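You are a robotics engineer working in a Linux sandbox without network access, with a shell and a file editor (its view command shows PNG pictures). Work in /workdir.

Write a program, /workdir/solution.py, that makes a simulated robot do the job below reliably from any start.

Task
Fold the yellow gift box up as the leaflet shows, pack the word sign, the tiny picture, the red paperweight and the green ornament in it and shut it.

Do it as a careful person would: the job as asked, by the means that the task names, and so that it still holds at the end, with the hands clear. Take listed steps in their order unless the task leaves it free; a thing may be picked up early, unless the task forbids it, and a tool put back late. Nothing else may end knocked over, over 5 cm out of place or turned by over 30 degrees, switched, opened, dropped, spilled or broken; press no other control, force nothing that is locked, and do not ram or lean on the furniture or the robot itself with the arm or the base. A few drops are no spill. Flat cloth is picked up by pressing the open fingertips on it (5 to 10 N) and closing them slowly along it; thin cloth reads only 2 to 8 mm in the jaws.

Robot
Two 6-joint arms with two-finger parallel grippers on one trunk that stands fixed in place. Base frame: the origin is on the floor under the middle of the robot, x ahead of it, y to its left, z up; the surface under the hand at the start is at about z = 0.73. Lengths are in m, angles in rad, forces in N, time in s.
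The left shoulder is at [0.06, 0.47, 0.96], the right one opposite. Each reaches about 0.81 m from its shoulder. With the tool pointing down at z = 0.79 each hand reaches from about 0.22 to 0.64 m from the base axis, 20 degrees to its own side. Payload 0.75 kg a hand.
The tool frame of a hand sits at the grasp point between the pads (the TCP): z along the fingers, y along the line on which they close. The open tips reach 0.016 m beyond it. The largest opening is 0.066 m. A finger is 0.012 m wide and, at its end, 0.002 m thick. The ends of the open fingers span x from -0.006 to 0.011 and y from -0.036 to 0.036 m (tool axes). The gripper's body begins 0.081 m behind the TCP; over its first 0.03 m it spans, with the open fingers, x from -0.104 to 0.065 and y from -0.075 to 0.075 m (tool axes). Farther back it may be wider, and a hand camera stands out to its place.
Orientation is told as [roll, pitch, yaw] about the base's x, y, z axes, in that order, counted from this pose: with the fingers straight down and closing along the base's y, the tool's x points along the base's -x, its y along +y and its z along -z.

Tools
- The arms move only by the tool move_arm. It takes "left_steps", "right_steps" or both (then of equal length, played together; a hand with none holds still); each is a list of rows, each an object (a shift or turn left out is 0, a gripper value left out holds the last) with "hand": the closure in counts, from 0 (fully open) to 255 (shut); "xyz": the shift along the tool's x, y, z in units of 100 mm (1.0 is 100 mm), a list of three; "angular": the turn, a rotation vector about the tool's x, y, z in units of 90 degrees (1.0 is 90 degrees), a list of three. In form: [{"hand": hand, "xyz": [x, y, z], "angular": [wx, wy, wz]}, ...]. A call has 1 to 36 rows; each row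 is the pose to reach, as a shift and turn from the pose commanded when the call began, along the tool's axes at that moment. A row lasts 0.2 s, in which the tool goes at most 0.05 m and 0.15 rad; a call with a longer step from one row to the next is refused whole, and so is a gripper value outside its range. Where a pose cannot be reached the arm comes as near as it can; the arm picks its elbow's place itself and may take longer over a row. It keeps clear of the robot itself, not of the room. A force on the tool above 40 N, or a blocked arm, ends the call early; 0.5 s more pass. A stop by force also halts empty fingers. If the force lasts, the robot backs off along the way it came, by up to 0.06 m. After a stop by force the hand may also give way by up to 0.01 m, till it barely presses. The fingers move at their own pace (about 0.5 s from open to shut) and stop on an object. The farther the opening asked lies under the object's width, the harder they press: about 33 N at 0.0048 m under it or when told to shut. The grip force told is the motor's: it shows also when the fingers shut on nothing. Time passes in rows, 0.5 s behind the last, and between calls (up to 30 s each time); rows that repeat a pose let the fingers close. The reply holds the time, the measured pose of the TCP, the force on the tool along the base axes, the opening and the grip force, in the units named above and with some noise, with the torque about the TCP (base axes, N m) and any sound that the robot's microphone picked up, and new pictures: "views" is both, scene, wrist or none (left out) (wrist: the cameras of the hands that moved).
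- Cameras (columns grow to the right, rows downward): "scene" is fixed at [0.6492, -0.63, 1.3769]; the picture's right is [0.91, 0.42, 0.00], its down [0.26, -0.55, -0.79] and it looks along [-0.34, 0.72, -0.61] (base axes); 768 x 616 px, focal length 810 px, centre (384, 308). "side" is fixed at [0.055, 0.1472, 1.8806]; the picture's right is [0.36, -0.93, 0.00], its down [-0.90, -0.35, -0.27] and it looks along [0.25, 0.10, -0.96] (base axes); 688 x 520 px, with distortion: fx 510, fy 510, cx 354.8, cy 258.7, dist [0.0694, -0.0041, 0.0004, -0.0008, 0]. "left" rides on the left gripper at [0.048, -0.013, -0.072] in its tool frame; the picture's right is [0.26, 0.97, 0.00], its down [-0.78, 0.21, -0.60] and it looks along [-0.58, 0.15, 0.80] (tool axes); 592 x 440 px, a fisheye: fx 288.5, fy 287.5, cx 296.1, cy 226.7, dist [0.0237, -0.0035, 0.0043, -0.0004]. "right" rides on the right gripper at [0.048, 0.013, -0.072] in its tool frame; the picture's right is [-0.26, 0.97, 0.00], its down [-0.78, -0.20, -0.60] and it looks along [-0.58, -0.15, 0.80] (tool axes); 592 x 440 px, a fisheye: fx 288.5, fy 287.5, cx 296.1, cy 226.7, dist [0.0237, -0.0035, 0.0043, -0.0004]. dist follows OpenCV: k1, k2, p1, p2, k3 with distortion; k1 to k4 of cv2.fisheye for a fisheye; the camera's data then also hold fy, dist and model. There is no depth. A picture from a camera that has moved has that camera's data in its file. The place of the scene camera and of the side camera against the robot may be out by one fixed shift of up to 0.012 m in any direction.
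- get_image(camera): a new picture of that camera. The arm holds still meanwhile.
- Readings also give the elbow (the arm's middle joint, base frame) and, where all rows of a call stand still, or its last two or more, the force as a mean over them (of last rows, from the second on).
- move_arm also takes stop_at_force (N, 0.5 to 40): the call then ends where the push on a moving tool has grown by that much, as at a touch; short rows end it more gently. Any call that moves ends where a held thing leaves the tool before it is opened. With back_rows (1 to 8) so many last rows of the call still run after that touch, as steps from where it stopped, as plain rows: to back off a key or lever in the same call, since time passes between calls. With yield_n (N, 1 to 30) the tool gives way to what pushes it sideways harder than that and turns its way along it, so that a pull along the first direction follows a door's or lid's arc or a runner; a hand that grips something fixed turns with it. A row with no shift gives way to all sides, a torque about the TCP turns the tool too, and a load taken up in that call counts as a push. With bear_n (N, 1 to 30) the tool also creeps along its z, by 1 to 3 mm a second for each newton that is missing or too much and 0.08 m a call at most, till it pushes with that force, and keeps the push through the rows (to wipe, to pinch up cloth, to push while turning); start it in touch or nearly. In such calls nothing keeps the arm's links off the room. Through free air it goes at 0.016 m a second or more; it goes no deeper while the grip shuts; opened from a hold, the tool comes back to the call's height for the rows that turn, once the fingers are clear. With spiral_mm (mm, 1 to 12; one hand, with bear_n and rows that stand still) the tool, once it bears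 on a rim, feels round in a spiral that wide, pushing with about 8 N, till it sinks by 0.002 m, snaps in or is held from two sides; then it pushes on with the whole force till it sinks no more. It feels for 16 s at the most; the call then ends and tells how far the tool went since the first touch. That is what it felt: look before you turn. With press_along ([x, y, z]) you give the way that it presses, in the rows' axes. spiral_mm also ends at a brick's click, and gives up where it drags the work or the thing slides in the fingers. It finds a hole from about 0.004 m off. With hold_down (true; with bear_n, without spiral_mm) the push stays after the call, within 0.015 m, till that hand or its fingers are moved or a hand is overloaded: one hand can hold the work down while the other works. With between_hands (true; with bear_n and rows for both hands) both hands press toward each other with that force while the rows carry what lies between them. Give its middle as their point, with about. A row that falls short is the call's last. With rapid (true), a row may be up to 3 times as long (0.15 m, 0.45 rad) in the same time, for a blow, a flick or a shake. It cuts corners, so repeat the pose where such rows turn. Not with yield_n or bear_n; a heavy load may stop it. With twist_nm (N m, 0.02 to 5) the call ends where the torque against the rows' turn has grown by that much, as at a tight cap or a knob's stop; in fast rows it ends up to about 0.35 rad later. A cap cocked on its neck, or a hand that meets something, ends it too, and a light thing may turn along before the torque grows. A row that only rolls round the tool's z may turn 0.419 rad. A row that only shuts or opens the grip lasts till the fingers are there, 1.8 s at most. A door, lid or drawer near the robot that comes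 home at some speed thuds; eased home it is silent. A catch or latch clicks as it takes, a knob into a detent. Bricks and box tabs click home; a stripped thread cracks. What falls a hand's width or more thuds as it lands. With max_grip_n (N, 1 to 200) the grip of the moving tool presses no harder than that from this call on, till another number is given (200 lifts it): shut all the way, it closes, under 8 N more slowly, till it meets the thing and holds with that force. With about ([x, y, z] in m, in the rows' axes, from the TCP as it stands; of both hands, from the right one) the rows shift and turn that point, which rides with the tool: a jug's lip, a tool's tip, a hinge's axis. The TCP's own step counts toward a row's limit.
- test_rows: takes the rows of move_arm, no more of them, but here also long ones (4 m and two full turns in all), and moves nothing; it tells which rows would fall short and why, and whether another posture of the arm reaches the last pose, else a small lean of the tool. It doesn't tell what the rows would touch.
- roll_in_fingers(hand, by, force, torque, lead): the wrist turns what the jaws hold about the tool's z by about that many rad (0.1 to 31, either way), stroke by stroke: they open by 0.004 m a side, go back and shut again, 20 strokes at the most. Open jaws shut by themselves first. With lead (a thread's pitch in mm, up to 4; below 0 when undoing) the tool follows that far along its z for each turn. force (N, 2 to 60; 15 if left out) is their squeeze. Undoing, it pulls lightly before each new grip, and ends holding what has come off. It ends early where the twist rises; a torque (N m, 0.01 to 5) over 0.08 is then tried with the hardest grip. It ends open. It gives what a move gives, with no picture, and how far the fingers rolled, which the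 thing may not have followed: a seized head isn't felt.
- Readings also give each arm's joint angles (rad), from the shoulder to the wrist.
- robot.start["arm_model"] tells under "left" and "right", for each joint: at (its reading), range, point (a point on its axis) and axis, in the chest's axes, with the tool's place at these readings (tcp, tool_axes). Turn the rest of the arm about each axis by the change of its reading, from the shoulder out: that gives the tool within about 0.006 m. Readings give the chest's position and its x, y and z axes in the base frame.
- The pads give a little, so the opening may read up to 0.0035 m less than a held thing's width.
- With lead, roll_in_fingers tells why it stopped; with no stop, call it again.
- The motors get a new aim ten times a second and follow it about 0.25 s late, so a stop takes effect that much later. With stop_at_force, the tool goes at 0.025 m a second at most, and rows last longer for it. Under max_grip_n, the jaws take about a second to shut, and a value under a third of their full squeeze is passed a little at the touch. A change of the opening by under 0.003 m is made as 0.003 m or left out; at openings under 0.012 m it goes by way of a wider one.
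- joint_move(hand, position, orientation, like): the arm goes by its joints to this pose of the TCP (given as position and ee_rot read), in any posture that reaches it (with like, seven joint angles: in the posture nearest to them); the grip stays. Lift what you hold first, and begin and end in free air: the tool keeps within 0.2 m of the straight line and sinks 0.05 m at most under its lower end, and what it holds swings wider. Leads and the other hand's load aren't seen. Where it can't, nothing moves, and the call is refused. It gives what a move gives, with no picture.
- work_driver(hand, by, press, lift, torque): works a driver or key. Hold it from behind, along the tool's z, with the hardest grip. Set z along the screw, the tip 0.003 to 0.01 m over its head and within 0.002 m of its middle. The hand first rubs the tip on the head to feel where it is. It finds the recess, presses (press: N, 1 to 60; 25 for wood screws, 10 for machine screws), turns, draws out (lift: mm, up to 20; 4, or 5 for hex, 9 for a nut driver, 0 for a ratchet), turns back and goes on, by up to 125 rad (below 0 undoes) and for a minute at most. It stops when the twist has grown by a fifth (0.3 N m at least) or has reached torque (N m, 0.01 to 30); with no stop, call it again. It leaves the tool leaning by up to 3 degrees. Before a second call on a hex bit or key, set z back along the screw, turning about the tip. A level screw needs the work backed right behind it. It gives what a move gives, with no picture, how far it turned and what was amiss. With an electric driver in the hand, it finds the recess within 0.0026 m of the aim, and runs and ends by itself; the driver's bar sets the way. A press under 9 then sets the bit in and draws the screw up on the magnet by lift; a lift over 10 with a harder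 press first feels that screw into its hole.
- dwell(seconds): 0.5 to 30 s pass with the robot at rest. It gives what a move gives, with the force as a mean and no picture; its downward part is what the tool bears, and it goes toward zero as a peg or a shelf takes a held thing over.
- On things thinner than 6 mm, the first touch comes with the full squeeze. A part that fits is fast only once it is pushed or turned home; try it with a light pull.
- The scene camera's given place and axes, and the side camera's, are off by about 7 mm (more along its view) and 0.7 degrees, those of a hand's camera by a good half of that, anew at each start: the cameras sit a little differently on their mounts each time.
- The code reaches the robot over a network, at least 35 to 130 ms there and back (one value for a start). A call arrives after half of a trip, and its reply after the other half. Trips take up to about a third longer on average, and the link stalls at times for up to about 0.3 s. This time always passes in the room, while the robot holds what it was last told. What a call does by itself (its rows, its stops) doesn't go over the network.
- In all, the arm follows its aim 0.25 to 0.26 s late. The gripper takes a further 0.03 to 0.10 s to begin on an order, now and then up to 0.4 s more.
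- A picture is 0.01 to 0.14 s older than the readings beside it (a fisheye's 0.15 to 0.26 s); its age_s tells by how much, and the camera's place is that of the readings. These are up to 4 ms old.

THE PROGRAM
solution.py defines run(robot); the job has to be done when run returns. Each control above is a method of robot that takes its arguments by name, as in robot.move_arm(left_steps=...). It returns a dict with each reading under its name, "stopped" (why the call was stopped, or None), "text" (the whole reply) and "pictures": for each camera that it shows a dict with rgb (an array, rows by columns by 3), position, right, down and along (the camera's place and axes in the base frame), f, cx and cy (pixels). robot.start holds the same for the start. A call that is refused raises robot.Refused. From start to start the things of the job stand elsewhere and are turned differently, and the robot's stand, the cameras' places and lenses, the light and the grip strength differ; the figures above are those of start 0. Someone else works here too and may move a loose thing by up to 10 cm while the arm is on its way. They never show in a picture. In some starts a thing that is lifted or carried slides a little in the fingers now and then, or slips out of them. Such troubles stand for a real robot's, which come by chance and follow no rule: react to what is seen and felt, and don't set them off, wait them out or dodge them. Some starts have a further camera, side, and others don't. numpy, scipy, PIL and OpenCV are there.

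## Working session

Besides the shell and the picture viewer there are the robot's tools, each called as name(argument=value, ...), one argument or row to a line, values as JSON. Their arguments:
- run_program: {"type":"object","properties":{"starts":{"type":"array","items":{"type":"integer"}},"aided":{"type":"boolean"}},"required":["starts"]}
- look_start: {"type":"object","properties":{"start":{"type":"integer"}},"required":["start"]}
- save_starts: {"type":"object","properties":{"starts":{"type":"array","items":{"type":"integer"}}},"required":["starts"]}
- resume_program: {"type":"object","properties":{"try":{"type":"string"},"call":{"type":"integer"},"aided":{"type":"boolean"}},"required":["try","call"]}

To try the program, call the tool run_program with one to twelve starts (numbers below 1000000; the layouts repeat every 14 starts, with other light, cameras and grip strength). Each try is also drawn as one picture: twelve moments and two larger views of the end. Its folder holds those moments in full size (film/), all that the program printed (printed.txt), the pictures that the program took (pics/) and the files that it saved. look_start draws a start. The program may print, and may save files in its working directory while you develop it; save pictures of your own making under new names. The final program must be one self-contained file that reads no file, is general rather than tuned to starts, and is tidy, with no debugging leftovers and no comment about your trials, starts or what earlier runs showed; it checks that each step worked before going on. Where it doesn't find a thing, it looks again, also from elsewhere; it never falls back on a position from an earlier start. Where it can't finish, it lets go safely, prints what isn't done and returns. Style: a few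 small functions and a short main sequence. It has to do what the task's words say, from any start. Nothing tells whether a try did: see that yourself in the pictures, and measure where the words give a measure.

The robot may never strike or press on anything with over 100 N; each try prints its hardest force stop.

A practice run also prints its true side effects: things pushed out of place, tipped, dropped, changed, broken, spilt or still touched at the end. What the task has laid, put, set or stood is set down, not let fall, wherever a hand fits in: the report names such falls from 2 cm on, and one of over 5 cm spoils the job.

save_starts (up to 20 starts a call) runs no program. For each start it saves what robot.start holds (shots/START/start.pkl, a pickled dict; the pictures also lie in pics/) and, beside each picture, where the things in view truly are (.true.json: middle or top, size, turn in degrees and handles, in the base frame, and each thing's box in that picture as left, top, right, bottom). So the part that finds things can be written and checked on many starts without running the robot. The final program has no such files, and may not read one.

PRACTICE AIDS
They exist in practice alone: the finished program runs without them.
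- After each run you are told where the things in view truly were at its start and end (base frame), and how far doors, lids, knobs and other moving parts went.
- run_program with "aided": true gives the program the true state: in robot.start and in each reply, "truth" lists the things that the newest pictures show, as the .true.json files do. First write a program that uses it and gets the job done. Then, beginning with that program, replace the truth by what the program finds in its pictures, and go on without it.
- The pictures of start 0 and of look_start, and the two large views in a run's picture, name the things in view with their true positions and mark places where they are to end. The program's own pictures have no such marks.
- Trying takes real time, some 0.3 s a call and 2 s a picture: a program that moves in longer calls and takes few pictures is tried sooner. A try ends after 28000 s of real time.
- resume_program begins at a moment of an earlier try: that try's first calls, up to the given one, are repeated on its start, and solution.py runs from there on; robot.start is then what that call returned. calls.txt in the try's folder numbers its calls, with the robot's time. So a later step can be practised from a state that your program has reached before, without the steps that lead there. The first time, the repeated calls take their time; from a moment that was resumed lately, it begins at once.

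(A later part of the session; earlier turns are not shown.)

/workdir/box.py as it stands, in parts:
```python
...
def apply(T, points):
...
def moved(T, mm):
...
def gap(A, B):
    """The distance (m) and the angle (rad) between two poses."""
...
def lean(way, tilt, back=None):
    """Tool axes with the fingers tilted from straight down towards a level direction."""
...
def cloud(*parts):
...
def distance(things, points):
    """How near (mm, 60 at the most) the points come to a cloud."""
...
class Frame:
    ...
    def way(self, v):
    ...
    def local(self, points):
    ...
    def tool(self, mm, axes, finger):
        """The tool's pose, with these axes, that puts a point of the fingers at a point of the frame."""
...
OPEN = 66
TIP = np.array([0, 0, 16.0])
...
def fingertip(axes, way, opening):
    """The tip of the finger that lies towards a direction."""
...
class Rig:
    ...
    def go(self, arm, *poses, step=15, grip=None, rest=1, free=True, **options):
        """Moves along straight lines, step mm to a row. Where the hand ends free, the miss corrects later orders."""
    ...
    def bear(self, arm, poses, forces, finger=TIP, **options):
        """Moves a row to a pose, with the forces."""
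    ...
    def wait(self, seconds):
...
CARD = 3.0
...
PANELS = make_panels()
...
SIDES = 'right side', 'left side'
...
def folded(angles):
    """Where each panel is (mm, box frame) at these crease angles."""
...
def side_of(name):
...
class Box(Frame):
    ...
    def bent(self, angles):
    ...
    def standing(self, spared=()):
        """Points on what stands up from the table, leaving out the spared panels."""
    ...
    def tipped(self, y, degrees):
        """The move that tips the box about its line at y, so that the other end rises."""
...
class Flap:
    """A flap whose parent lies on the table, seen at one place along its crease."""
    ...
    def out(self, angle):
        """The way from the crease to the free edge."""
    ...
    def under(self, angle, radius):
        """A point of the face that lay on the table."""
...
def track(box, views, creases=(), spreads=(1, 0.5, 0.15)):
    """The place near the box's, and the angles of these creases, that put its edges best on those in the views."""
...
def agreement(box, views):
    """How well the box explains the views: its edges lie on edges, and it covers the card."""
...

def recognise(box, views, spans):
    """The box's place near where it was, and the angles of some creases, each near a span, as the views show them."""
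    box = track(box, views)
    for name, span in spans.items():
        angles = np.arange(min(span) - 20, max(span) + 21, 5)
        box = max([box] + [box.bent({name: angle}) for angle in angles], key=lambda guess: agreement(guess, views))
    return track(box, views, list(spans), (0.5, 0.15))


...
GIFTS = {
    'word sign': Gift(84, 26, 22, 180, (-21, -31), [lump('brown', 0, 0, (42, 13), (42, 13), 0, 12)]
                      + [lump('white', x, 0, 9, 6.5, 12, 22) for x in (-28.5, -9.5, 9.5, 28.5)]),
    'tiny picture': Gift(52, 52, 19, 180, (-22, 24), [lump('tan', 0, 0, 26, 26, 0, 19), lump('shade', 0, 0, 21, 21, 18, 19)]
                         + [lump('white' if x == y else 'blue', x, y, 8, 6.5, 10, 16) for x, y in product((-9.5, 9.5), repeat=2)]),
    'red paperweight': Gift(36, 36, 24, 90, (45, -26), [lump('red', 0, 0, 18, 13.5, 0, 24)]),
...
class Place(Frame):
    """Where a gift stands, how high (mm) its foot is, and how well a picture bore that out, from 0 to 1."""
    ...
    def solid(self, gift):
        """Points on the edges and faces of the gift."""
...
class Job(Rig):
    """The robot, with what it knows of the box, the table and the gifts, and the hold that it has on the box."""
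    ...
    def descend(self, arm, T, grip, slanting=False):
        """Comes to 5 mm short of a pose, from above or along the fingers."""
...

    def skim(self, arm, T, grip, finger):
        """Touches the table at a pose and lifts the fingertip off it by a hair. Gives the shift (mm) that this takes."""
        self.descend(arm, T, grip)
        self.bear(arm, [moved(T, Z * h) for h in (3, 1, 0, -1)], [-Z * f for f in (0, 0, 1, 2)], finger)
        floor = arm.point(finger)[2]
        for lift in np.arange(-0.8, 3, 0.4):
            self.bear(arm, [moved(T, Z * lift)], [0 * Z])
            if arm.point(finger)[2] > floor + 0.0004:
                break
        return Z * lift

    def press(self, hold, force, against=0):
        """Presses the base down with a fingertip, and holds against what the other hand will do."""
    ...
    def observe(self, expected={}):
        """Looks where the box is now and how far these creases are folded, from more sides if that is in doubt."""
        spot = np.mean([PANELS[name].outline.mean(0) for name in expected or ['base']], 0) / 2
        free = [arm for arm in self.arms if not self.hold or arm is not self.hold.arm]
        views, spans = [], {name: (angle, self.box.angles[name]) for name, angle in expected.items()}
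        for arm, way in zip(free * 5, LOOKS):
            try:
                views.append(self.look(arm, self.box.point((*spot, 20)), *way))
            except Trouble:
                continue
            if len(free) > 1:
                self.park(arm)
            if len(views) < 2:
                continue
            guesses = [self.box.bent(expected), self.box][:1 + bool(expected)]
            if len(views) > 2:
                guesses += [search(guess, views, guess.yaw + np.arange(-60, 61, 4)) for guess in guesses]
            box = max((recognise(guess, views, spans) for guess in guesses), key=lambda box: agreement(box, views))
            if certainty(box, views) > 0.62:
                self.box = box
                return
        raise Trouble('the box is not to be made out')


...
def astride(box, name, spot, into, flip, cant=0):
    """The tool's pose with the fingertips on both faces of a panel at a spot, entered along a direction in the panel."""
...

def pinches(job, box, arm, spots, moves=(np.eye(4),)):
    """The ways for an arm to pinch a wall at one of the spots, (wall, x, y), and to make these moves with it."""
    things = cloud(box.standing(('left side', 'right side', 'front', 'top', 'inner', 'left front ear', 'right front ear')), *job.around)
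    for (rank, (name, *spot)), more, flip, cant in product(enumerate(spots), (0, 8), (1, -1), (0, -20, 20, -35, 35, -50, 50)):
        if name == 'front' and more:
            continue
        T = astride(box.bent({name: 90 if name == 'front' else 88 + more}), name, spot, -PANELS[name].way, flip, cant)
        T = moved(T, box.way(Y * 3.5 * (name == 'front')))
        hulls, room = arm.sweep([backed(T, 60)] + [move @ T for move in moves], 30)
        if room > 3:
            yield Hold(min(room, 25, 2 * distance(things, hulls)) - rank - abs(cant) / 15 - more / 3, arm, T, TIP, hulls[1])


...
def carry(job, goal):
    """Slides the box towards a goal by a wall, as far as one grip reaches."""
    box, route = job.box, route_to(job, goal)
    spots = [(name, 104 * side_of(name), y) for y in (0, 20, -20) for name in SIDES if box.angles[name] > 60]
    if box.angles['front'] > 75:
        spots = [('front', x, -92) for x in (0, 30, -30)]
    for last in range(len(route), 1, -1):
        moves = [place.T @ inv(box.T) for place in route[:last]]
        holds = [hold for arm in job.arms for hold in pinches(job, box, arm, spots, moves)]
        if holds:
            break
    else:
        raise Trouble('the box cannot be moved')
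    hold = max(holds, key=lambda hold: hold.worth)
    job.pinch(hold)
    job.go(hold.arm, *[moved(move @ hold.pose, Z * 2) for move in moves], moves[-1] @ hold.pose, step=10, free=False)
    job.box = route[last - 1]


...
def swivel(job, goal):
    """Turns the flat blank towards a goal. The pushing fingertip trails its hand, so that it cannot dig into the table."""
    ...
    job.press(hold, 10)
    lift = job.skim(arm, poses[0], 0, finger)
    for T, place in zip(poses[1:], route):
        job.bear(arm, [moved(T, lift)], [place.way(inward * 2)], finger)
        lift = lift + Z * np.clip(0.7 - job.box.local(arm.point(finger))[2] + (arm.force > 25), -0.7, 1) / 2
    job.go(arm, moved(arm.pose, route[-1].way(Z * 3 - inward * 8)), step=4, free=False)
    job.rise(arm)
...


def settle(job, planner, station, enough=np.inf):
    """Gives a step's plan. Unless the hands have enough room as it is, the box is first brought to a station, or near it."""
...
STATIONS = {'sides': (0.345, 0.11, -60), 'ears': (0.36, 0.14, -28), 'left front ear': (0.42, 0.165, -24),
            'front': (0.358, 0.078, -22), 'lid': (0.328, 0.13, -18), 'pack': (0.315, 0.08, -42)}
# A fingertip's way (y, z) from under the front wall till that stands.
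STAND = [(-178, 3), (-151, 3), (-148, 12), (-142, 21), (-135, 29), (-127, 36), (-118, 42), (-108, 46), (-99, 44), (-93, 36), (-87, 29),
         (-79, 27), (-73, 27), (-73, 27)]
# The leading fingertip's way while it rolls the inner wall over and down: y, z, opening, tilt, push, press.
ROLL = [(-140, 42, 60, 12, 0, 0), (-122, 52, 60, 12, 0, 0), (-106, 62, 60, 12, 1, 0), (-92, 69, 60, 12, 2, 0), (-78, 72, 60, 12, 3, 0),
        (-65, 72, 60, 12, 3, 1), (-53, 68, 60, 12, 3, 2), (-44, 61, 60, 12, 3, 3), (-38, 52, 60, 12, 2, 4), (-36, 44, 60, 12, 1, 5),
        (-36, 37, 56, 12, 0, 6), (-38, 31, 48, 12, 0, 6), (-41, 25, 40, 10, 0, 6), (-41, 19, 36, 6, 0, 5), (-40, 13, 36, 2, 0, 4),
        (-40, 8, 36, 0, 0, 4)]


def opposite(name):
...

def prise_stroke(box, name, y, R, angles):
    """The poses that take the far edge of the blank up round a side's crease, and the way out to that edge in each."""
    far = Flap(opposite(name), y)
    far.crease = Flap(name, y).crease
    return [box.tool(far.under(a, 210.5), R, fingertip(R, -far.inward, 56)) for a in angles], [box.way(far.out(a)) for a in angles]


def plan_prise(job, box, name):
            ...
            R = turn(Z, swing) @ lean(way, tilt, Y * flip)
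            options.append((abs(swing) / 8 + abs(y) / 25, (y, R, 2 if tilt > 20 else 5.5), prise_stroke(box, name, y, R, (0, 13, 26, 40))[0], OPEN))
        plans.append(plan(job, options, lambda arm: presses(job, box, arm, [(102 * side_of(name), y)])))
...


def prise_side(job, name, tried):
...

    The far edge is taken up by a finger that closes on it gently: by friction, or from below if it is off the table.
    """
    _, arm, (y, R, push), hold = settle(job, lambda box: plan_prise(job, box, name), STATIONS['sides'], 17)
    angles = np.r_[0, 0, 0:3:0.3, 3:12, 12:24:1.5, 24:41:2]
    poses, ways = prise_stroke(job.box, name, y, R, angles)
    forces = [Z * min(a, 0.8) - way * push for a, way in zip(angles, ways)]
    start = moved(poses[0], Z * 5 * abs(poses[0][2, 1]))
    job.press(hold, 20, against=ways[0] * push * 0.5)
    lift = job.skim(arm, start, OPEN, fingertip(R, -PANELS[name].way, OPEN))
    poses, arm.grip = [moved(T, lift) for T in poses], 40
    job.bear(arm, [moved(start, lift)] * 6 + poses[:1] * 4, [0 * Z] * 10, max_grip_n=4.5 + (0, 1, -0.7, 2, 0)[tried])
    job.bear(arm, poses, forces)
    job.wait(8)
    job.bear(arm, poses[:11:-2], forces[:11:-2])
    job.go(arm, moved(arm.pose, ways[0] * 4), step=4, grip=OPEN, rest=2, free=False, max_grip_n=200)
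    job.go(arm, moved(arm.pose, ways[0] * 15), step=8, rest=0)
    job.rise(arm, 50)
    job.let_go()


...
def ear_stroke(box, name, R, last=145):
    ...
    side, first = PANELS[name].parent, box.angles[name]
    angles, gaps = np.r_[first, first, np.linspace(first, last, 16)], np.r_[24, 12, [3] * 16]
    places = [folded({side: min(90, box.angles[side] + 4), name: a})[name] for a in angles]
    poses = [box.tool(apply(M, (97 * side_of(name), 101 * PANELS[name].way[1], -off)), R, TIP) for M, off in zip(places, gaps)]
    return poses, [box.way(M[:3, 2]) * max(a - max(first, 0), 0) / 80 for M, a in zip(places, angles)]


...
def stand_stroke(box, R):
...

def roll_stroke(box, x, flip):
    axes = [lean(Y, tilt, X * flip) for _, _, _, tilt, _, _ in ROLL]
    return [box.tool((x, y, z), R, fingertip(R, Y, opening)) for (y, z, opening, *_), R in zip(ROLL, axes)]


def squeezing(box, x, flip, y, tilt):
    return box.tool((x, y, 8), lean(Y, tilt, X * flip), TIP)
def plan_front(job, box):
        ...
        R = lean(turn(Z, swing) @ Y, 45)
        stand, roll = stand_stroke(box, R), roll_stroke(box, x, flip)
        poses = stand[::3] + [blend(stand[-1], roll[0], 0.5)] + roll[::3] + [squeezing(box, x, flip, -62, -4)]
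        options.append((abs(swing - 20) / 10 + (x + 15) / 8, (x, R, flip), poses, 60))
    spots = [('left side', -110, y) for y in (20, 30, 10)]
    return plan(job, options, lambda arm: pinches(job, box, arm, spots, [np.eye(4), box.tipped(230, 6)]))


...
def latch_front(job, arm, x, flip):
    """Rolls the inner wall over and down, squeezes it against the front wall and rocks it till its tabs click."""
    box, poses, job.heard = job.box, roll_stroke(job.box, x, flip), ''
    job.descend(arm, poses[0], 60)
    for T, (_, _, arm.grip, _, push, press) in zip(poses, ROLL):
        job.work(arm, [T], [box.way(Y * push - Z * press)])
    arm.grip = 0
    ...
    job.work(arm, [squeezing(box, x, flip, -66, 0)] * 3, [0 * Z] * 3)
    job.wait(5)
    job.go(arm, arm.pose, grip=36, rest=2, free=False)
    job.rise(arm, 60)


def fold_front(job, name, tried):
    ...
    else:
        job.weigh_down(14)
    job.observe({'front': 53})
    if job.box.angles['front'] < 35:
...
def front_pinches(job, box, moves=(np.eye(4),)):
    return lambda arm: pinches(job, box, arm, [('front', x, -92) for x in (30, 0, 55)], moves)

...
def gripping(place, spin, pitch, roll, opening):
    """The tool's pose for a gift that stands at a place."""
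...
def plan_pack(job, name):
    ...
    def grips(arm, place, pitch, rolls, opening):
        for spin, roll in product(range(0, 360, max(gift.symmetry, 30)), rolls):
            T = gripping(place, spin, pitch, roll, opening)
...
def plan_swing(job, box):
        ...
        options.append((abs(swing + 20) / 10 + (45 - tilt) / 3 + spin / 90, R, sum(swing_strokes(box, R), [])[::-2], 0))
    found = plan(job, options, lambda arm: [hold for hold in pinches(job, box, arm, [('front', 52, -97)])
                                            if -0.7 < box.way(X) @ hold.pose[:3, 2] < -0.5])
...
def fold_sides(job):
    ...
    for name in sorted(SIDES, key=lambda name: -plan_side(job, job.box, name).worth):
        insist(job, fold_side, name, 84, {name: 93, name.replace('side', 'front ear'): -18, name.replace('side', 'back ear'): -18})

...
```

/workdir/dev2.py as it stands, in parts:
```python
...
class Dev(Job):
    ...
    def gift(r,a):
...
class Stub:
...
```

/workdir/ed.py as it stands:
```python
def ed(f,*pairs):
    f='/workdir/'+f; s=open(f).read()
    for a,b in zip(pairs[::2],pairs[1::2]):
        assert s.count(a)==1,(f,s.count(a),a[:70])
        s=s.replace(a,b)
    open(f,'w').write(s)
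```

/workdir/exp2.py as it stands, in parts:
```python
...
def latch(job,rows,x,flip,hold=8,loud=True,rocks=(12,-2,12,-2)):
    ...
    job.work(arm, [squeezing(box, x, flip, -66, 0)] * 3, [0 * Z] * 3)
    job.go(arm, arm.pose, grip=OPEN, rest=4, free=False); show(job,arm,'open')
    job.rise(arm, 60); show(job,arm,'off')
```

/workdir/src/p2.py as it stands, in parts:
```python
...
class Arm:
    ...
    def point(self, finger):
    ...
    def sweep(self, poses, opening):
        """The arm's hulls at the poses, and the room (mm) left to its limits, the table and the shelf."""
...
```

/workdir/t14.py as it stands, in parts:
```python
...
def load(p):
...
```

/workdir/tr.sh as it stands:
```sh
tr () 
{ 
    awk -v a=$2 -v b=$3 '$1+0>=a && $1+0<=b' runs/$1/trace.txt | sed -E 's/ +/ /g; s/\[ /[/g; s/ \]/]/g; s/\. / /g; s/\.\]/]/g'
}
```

```bash
cd /workdir; . tr.sh; tr 079_start5 844 858 | cut -c1-140; awk '/== shut_lid/{f=1} f' runs/079_start5/log.txt | cut -c1-200 | head; python3 lg.py 079 5 raise_lid | cut -c1-260 | head -20
```

```text
844 r r14 [97.3 -45.7 87.4] [97.3 -91.7 87.4] F [-0 -11 3] o 46.0 g 0.0 miss [2.2 -1.6 -1.9]
845 r r7 [64.4 -44.1 44.9] [64.3 -90.1 44.9] F [1 -9 4] o 46.0 g 0.1 miss [0.9 -0 0.6]
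846 r r5 [56.7 -43.3 32.5] [56.6 -89.3 32.4] F [1 -9 3] o 46.0 g 0.0 miss [1.8 0.7 0.4]
847 r r4 [52.1 -43 28.6] [51.9 -89 28.4] F [1 -7 3] o 46.0 g 0.0 miss [0 1 0.6]
848 r r6 [51.9 -62.3 27.9] [51.8 -70.8 27.9] F [0 -9 4] o 8.5 g 33.0 miss [-0.1 0.6 0]
849 r r4 [52 -62.3 27.8] [52 -70.8 27.8] F [-1 -1 15] o 8.5 g 32.8 miss [-0.1 0.6 -0.1]
850 l r18 [-34.8 104.9 154.4] [-41.1 39.2 154] F [-9 1 0] o 66.0 g 0.0 miss [-0.3 1.8 -2.3]
852 l r16 [-107.3 73.4 146.1] [-91 9.4 145.4] F [8 -3 -2] o 66.0 g 0.1 miss [0.5 0.3 0.9]
854 l r36 [-117.4 186.3 90.4] F [1 1 2] o 0.0 g 25.4 miss [-8.9 -22.9 9.1]
855 l r6 [-109.5 209 80.4] F [-1 -1 3] o 0.0 g 25.4 miss [-2.7 -0.5 -1.8]
856 l r7 [-106.8 213.2 26.8] F [-5 -3 5] o 0.0 g 25.3 miss [-0.1 3.6 -0.4]
857 l r5 [-106.3 210 12.9] F [-5 -3 5] o 0.0 g 25.9 miss [0.5 0.5 0.7]
858 l r9 [-95.3 213.6 7.7] F [0 1 1] o 0.0 g 0.1 miss [-30.5 4.2 0.5]
== shut_lid lid: call 843, 2510 s, real 2619 (moves 2192 pics 118)
== swing_lid : call 843, 2510 s, real 2619 (moves 2192 pics 118)
  settle 24 left [ 0.5 -0.5 -0.7]x-1 hold [ 52. -67.] [-0.6  0.  -0.8]
  seen 0.313 0.080 -42.9 (0.316 0.082 -42.0 tilt 0) BW 9/8 LID 4/5 RBE 98/86 views 2 cert 0.83 call 853
   >> call 858 stopped in row 7 (left hand): the force on the tool passed its limit at 40 N (the readings are from after the stop); the commanded pose is now the measured one
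  TROUBLE a hand was stopped by force [('swing_lid', 1609), ('go', 332), ('play', 42)]
  TROUBLE a hand was stopped by force [('shut_lid', 1668), ('w', 70), ('swing_lid', 1609)]
  PRINT lid: a hand was stopped by force; trying again
  seen 0.313 0.080 -43.2 (0.316 0.082 -42.0 tilt 0) BW 6/8 LID 8/5 TK 75/72 RBE 98/86 views 2 cert 0.83 call 872
FAILED Trouble('the crease of the lid is not folded') [('drive', 96), ('main', 4), ('shut', 1717), ('insist', 1688)]
--- start 5
raise_lid back@493 carry@493 [ c86] w13l [BW 47/47 LID 12/11 c78]
turn_flap LW@537 w19l [BW 47/47 LID 11/11 c78] [BW 45/45 LID 10/11 TK 0/-8 LW 85/84 c81]
turn_flap RW@567 w23l [BW 45/45 LID 11/11 TK 0/-8 c76] [BW 45/44 LID 7/10 TK 0/-8 RW 83/84 c77]
turn_flap tuck@597 w22l [BW 43/44 LID 11/10 TK 0/-8 c77] [BW 21/20 LID 8/9 TK 75/72 c83]
mash_wing LW@627 w24l [BW 21/20 LID 8/9 c82] [BW 3/5 LID 6/4 LW 99/98 c83]
mash_wing RW@655 w25l [BW 5/6 LID 5/4 c83] [BW 6/5 LID 2/4 RW 103/103 c84] carry@683 [ c72] wnon find_gift word sign 0.38 f9 err(-6 -3) in box (300 -142 142) call 704 find_gift tiny picture 0.43 f9 err(-5 -2) in box (371 -215 128) call 710 find_gift red paperw
move_gift word sign@728 find_gift word sign 0.46 f3 err(2 4) in box (-20 -31 180) call 749 find_gift tiny picture 0.42 f9 err(-4 -2) in box (372 -214 128) call 751
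move_gift tiny picture@751 find_gift tiny picture 0.65 f3 err(-1 -0) in box (-21 27 180) call 772 find_gift red paperweight 0.42 f9 err(-6 -2) in box (228 -210 60) call 774
move_gift red paperweight@774 find_gift red paperweight 0.35 f3 err(-3 -1) in box (47 -25 90) call 795 find_gift green ornament 0.36 f9 err(-8 -1) in box (295 -276 31) call 805
move_gift green ornament@805 find_gift green ornament 0.56 f3 err(-2 -1) in box (35 31 45) call 826 find_gift word sign 0.44 f3 err(2 3) in box (-20 -31 180) call 828 find_gift tiny picture 0.65 f3 err(-1 -1) in box (-21 27 180) call 830 find_gift red paperwei
shut_lid lid@843 swing_lid@843 w24l [BW 9/8 LID 4/5 RBE 98/86 c83] >> call 858 stopped in row 7 (left hand): the force on the tool passed its limit at 40 N (the readings are fro !!a hand was stopped by force [('swing_lid', 1609), ('go', 332), (' !!a hand was s
```

```bash
cd /workdir; cat > t18.py <<'EOF'
from dev2 import *
def restore(run,n):
    L=[l for l in pickle.load(open('runs/%s/log.pkl'%run,'rb')) if l['n']<=n]; g=Job(Stub(1)); g.__dict__.update(pickle.loads(L[-1]['state'])); g.table,g.around=[l for l in L if l.get('table')][-1]['table']; return g,L[-1]
if __name__=='__main__':
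    job,l=restore('079_start2',9999); print(l['tag'],job.box.x,job.box.y,job.box.yaw,{k:(round(p.x,3),round(p.y,3),round(p.yaw)) for k,p in job.gifts.items()})
    name='tiny picture'; gift,box=GIFTS[name],job.box; slot = Place(*box.point((*gift.slot, 0))[:2], box.yaw, CARD)
    things = cloud(box.standing(), *job.table.tall, *[place.solid(GIFTS[other]) for other, place in job.gifts.items() if other != name])
    for what,place,op in (('take',job.gifts[name],66),('put',slot,59)):
      for spin in (0,90,180,270):
        o=''
        for pitch in (-40,-30,-20,-10,0,10,20,30,40):
            best=(-99,0,0)
            for roll in (0,8,-8,16,-16,23,-23,30,-30):
                T=gripping(place,spin,pitch,roll,op); h,room=job.right.sweep([T,moved(T,Z*60)],op)
                if room>0:
                    w=min(room,20,3*distance(things,h))-abs(roll)/3
                    if w>best[0]: best=(w,roll,room)
            o+=' %9s'%('%.0f/%d/%.0f'%best if best[0]>-99 else '-')
        print(what,'%3d'%spin,o)
EOF
OMP_NUM_THREADS=1 python3 t18.py; tail -4 runs/079_start2/log.txt | cut -c1-200
```

```text
move_gift tiny picture 0.3166602987030329 0.08028289042206521 -41.968845376797866 {'word sign': (np.float64(0.286), np.float64(0.076), 138), 'tiny picture': (np.float64(0.605), np.float64(-0.116), 110), 'red paperweight': (np.float64(0.471), np.float64(-0.066), 41), 'green ornament': (np.float64(0.515), np.float64(-0.15), 11)}
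take   0  10/-30/21 12/-23/23 12/-23/29 12/-23/30 12/-23/26 10/-30/30  6/-30/16         -         -
take  90          -         -         -         -         -         -   17/0/17   20/0/34   20/0/22
take 180          -         -   6/30/16  10/30/30  12/23/26  12/23/30  12/23/29  12/23/23  10/30/21
take 270    19/0/37   20/0/34   17/8/22         -         -         -         -         -         -
put   0          -         -   -7/23/0   -5/16/0  -4/16/16  -4/16/24    -1/8/4    -1/8/4  -3/16/15
put  90     4/0/27   20/0/37   20/0/24   8/23/15         -         -         -         -         -
put 180  -3/-16/15   -1/-8/4   -1/-8/4 -4/-16/24 -4/-16/15  -5/-16/0         -         -         -
put 270          -         -         -         -         -  5/-16/10  17/-8/25   9/-8/12   -1/-8/2
  find_gift tiny picture 0.50 f9 err(-4 -4) in box (346 47 152) call 888
== move_gift tiny picture: call 888, 2770 s, real 3100 (moves 2642 pics 124)
  TROUBLE no hand can take the tiny picture to the box [('move_gift', 1532), ('plan_pack', 1506)]
FAILED Trouble('no hand can take the tiny picture to the box') [('drive', 96), ('main', 4), ('pack', 1568), ('w', 70), ('move_gift', 1532), ('plan_pack', 1506)]
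```

```bash
cd /workdir; cat > /tmp/e1.py <<'EOF'
from ed import ed
ed('src/p6.py', '''    def skim(self, arm, T, grip, finger):
        """Touches the table at a pose and lifts the fingertip off it by a hair. Gives the shift (mm) that this takes."""
        self.descend(arm, T, grip)
        self.bear(arm, [moved(T, Z * h) for h in (3, 1, 0, -1)], [-Z * f for f in (0, 0, 1, 2)], finger)
        floor = arm.point(finger)[2]
        for lift in np.arange(-0.8, 3, 0.4):
            self.bear(arm, [moved(T, Z * lift)], [0 * Z])
            if arm.point(finger)[2] > floor + 0.0004:
                break
        return Z * lift
''', '''    def skim(self, arm, poses, forces, grip, finger):
        """Feels for the table and takes a fingertip through the poses a hair above it. Gives the lift (mm) that this took."""
        self.descend(arm, poses[0], grip)
        self.bear(arm, [moved(poses[0], Z * h) for h in (3, 1, 0, -1)], [-Z * f for f in (0, 0, 1, 2)], finger)
        floor = arm.point(finger)[2]
        for lift in np.arange(-0.8, 3, 0.4):
            self.bear(arm, [moved(poses[0], Z * lift)], [0 * Z])
            if arm.point(finger)[2] > floor + 0.0004:
                break
        for T, force in zip(poses[1:], forces):
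            self.bear(arm, [moved(T, Z * lift)], [force], finger)
            lift += np.clip(1.2 - (arm.point(finger)[2] - floor) * 1000 + (arm.force > 25), -0.7, 1) / 2
        return lift
''', '''    lift = job.skim(arm, poses[0], 0, finger)
    for T, place in zip(poses[1:], route):
        job.bear(arm, [moved(T, lift)], [place.way(inward * 2)], finger)
        lift = lift + Z * np.clip(0.7 - job.box.local(arm.point(finger))[2] + (arm.force > 25), -0.7, 1) / 2
''', '''    job.skim(arm, poses, [place.way(inward * 2) for place in route], 0, finger)
''', '''def pinches(job, box, arm, spots, moves=(np.eye(4),)):
    """The ways for an arm to pinch a wall at one of the spots, (wall, x, y), and to make these moves with it."""''',
'''def pinches(job, box, arm, spots, angles, moves=(np.eye(4),)):
    """The ways for an arm to pinch a wall at one of the spots, (wall, x, y), and of the angles, and to make these moves with it."""''',
'''    for (rank, (name, *spot)), more, flip, cant in product(enumerate(spots), (0, 8), (1, -1), (0, -20, 20, -35, 35, -50, 50)):
        if name == 'front' and more:
            continue
        T = astride(box.bent({name: 90 if name == 'front' else 88 + more}), name, spot, -PANELS[name].way, flip, cant)
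''', '''    for (rank, (name, *spot)), angle, flip, cant in product(enumerate(spots), angles, (1, -1), (0, -20, 20, -35, 35, -50, 50)):
        T = astride(box.bent({name: angle}), name, spot, -PANELS[name].way, flip, cant)
''', '''- rank - abs(cant) / 15 - more / 3, arm''', '''- rank - abs(cant) / 15 - (angle - angles[0]) / 3, arm''',
'''    spots = [(name, 104 * side_of(name), y) for y in (0, 20, -20) for name in SIDES if box.angles[name] > 60]
    if box.angles['front'] > 75:
        spots = [('front', x, -92) for x in (0, 30, -30)]
''', '''    spots, angles = [(name, 104 * side_of(name), y) for y in (0, 20, -20) for name in SIDES if box.angles[name] > 60], (88, 96)
    if box.angles['front'] > 75:
        spots, angles = [('front', x, -92) for x in (0, 30, -30)], [90]
''', 'pinches(job, box, arm, spots, moves)]', 'pinches(job, box, arm, spots, angles, moves)]',
'''        views, spans = [], {name: (angle, self.box.angles[name]) for name, angle in expected.items()}
''', '''        views, likely = [], {name: (angle, self.box.angles[name]) for name, angle in expected.items()}
''', 'recognise(guess, views, spans)', 'recognise(guess, views, likely)')
ed('src/p4.py', '''def recognise(box, views, spans):
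    """The box's place near where it was, and the angles of some creases, each near a span, as the views show them."""
    box = track(box, views)
    for name, span in spans.items():
        angles = np.arange(min(span) - 20, max(span) + 21, 5)
        box = max([box] + [box.bent({name: angle}) for angle in angles], key=lambda guess: agreement(guess, views))
    return track(box, views, list(spans), (0.5, 0.15))
''', '''def recognise(box, views, likely):
    """The box's place near where it was, and the angles of some creases, which have likely values, as the views show them."""
    box = track(box, views)
    for _ in range(3):
        before = box
        for name, values in likely.items():
            angles = np.r_[box.angles[name], max(min(values) - 55, -90 if 'ear' in name else -15):min(max(values) + 40, 125):5]
            box = box.bent({name: max(angles, key=lambda a: agreement(box.bent({name: a}), views) - np.abs(a - values).min() / 6)})
        box = track(box, views, list(likely), (0.5, 0.15))
        if gap(before.T, box.T)[0] < 0.003:
            break
    return box
''')
ed('src/p7.py', '''def prise_stroke(box, name, y, R, angles):
    """The poses that take the far edge of the blank up round a side's crease, and the way out to that edge in each."""
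    far = Flap(opposite(name), y)
    far.crease = Flap(name, y).crease
    return [box.tool(far.under(a, 210.5), R, fingertip(R, -far.inward, 56)) for a in angles], [box.way(far.out(a)) for a in angles]
''', '''def prise_stroke(box, name, y, R, angles, radius=210.5):
    """The poses that take the far edge of the blank up round a side's crease, and the way out to that edge in each."""
    far = Flap(opposite(name), y)
    far.crease = Flap(name, y).crease
    return [box.tool(far.under(a, radius), R, fingertip(R, -far.inward, 56)) for a in angles], [box.way(far.out(a)) for a in angles]
''', '''(y, R, 2 if tilt > 20 else 5.5), prise_stroke(box, name, y, R, (0, 13, 26, 40))[0], OPEN))''', '''(y, R, tilt > 20), prise_stroke(box, name, y, R, (0, 13, 26, 40))[0], 56))''',
'''    The far edge is taken up by a finger that closes on it gently: by friction, or from below if it is off the table.
    """
    _, arm, (y, R, push), hold = settle(job, lambda box: plan_prise(job, box, name), STATIONS['sides'], 17)
    angles = np.r_[0, 0, 0:3:0.3, 3:12, 12:24:1.5, 24:41:2]
    poses, ways = prise_stroke(job.box, name, y, R, angles)
    forces = [Z * min(a, 0.8) - way * push for a, way in zip(angles, ways)]
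    start = moved(poses[0], Z * 5 * abs(poses[0][2, 1]))
    job.press(hold, 20, against=ways[0] * push * 0.5)
    lift = job.skim(arm, start, OPEN, fingertip(R, -PANELS[name].way, OPEN))
    poses, arm.grip = [moved(T, lift) for T in poses], 40
    job.bear(arm, [moved(start, lift)] * 6 + poses[:1] * 4, [0 * Z] * 10, max_grip_n=4.5 + (0, 1, -0.7, 2, 0)[tried])
    job.bear(arm, poses, forces)
    job.wait(8)
    job.bear(arm, poses[:11:-2], forces[:11:-2])
    job.go(arm, moved(arm.pose, ways[0] * 4), step=4, grip=OPEN, rest=2, free=False, max_grip_n=200)
    job.go(arm, moved(arm.pose, ways[0] * 15), step=8, rest=0)
''', '''    The far edge is taken up by a fingertip that pushes on it: by friction, or from below if it is off the table.
    """
    _, arm, (y, R, below), hold = settle(job, lambda box: plan_prise(job, box, name), STATIONS['sides'], 17)
    push, finger = 2 if below else (5.5, 7, 4.5)[tried % 3], fingertip(R, -PANELS[name].way, 56)
    angles = np.r_[[0] * 7, 0:3:0.3, 3:12, 12:24:1.5, 24:41:2]
    poses, ways = prise_stroke(job.box, name, y, R, angles, 210.5 - 5 * below)
    seating = np.r_[1.5, 3, 6, 6, 4, 2, 1, [0] * len(angles)]
    forces = [Z * (min(a, 0.8) - press) - way * push for a, way, press in zip(angles, ways, seating)]
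    job.press(hold, 20, against=ways[0] * push * 0.5)
    nearing = [moved(poses[0], ways[0] * mm) for mm in np.r_[np.linspace(8 + 5 * below, 0, 4), 0, 0]]
    lift = job.skim(arm, nearing, [forces[7] * share for share in (0, 0, 0.2, 0.6, 1)], 56, finger)
    poses = [moved(T, Z * (lift - 1)) for T in poses]
    job.bear(arm, poses, forces, finger)
    job.wait(8)
    job.bear(arm, poses[:17:-2], forces[:17:-2], finger)
    job.go(arm, moved(arm.pose, ways[0] * 18), step=5, rest=0)
''', '''    angles, gaps = np.r_[first, first, np.linspace(first, last, 16)], np.r_[24, 12, [3] * 16]
    places = [folded({side: min(90, box.angles[side] + 4), name: a})[name] for a in angles]
    poses = [box.tool(apply(M, (97 * side_of(name), 101 * PANELS[name].way[1], -off)), R, TIP) for M, off in zip(places, gaps)]
    return poses, [box.way(M[:3, 2]) * max(a - max(first, 0), 0) / 80 for M, a in zip(places, angles)]
''', '''    angles = np.r_[first, first, first, np.linspace(first, last, 16)]
    places = [folded({side: min(90, box.angles[side] + 4), name: a})[name] for a in angles]
    tips = np.array([apply(M, (97 * side_of(name), 101 * PANELS[name].way[1], -3)) for M in places])
    tips[:3] += np.outer((1, 0.65, 0.3), 34 * PANELS[side].way if first < 0 else -21 * places[0][:3, 2])
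    return [box.tool(tip, R, TIP) for tip in tips], [box.way(M[:3, 2]) * max(a - max(first, 0), 0) / 80 for M, a in zip(places, angles)]
''', '''(-99, 44), (-93, 36), (-87, 29),
         (-79, 27), (-73, 27), (-73, 27)]''', '''(-99, 44), (-93, 36), (-87, 28),
         (-80, 23), (-74, 22), (-74, 22)]''',
'''ROLL = [(-140, 42, 60, 12, 0, 0), (-122, 52, 60, 12, 0, 0), (-106, 62, 60, 12, 1, 0), (-92, 69, 60, 12, 2, 0), (-78, 72, 60, 12, 3, 0),
        (-65, 72, 60, 12, 3, 1), (-53, 68, 60, 12, 3, 2), (-44, 61, 60, 12, 3, 3), (-38, 52, 60, 12, 2, 4), (-36, 44, 60, 12, 1, 5),
        (-36, 37, 56, 12, 0, 6), (-38, 31, 48, 12, 0, 6), (-41, 25, 40, 10, 0, 6), (-41, 19, 36, 6, 0, 5), (-40, 13, 36, 2, 0, 4),
        (-40, 8, 36, 0, 0, 4)]
''', '''ROLL = [(-140, 42, 60, 12, 0, 0), (-122, 51, 60, 12, 0, 0), (-106, 60, 60, 12, 1, 0), (-91, 66, 60, 12, 2, 0), (-77, 68, 60, 12, 3, 0),
        (-65, 68, 60, 12, 3, 1), (-55, 64, 60, 12, 3, 2), (-47, 57, 60, 12, 3, 4), (-42, 49, 60, 12, 2, 5), (-41, 42, 54, 12, 1, 6),
        (-41, 36, 46, 12, 0, 7), (-42, 30, 40, 12, 0, 6), (-44, 24, 33, 10, 0, 6), (-44, 18, 33, 6, 0, 5), (-43, 13, 33, 2, 0, 4),
        (-43, 8, 33, 0, 0, 4)]
# The same for an inner wall that is already bent over: the trailing finger first brings the front wall upright.
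REROLL = [(-62, 62, 66, 28, 0, 0), (-47, 58, 66, 28, 0, 0), (-31, 55, 66, 28, 2, 0), (-15, 54, 66, 28, 4, 0), (-25, 47, 54, 27, 5, 0),
          (-34, 41, 43, 25, 5, 2), (-41, 35, 34, 21, 5, 5), (-42, 29, 30, 16, 4, 6), (-43, 23, 30, 11, 3, 6), (-43, 18, 30, 6, 3, 5),
          (-43, 13, 30, 2, 2, 4), (-43, 8, 30, 0, 1, 4)]
''', '''def roll_stroke(box, x, flip):
    axes = [lean(Y, tilt, X * flip) for _, _, _, tilt, _, _ in ROLL]
    return [box.tool((x, y, z), R, fingertip(R, Y, opening)) for (y, z, opening, *_), R in zip(ROLL, axes)]
''', '''def roll_stroke(box, x, flip):
    """The stages of rolling the inner wall over, and their poses."""
    stages = REROLL if box.angles['top'] + box.angles['inner'] > 55 else ROLL
    axes = [lean(Y, tilt, X * flip) for _, _, _, tilt, _, _ in stages]
    return stages, [box.tool((x, y, z), R, fingertip(R, Y, opening)) for (y, z, opening, *_), R in zip(stages, axes)]
''', 'stand_stroke(box, R), roll_stroke(box, x, flip)\n', 'stand_stroke(box, R), roll_stroke(box, x, flip)[1]\n',
'spots, [np.eye(4), box.tipped(230, 6)])', 'spots, [87], [np.eye(4), box.tipped(230, 6)])',
'''    box, poses, job.heard = job.box, roll_stroke(job.box, x, flip), ''
    job.descend(arm, poses[0], 60)
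    for T, (_, _, arm.grip, _, push, press) in zip(poses, ROLL):
''', '''    box, (stages, poses), job.heard = job.box, roll_stroke(job.box, x, flip), ''
    job.descend(arm, poses[0], stages[0][2])
    for T, (_, _, arm.grip, _, push, press) in zip(poses, stages):
''', '''    job.wait(5)
    job.go(arm, arm.pose, grip=36, rest=2, free=False)
''', '''    job.go(arm, arm.pose, grip=OPEN, rest=4, free=False)
''', "job.observe({'front': 53})", "job.observe({'front': 53, 'top': job.box.angles['top'], 'inner': job.box.angles['inner']})")
ed('src/p8.py', "for x in (30, 0, 55)], moves)", "for x in (30, 0, 55)], [90], moves)", "[('front', 52, -97)])", "[('front', 52, -97)], [90])",
'''        for spin, roll in product(range(0, 360, max(gift.symmetry, 30)), rolls):''', '''        for spin, roll in product(range(0, 360, 180 if gift.length > gift.width else np.clip(gift.symmetry, 30, 90)), rolls):''')
ed('src/p9.py', "name.replace('side', 'front ear'): -18, name.replace('side', 'back ear'): -18", "name.replace('side', 'front ear'): -40, name.replace('side', 'back ear'): -40")
EOF
python3 /tmp/e1.py 2>&1 | tail -3 || true; PYTHONPATH=. python3 /tmp/e1.py 2>&1 | tail -3; python3 build.py; grep -n "max_grip_n" box.py
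```

```text
    assert s.count(a)==1,(f,s.count(a),a[:70])
           ^^^^^^^^^^^^^
AssertionError: ('/workdir/src/p6.py', 0, '    def skim(self, arm, T, grip, finger):\n        """Touches the table')
962:            self.go(arm, T, grip=max(arm.opening + 8, 30) if arm.opening > 0.7 else 0, rest=2, free=False, max_grip_n=200)
```

```bash
cd /workdir; ls; wc -l src/*.py box.py; cat solution.py | head -30
```

```text
__pycache__
booktest.py
box.py
build.py
calls.py
core.py
dev.py
dev2.py
dry.py
ed.py
exp1.py
exp2.py
geo.py
item.py
lay.py
lg.py
lib.py
lifttest.py
mont.py
off.py
old
ops.py
ov.py
ov2.py
pack.py
pics
plot.py
rig.py
runs
scan.py
scan2.py
see.py
shots
sol_tuck.py
solution.py
src
start0
t10.py
t11.py
t12.py
t13.py
t14.py
t15.py
t16.py
t17.py
t18.py
t5.py
t6.py
t7.py
t8.py
t9.py
tables.pkl
tr.sh
track.py
   131 src/p1.py
   237 src/p2.py
   132 src/p3.py
   269 src/p4.py
    81 src/p5.py
   319 src/p6.py
   212 src/p7.py
   301 src/p8.py
    56 src/p9.py
  1738 box.py
  3476 total
import sys; sys.path.insert(0,'/workdir')
from exp2 import *
def main(job):
    latch(job,ROLL,12,1,loud=False,rocks=(12,-2)); latch(job,AGAIN,12,1)
def run(robot): drive(robot,main,'079_start8')
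```

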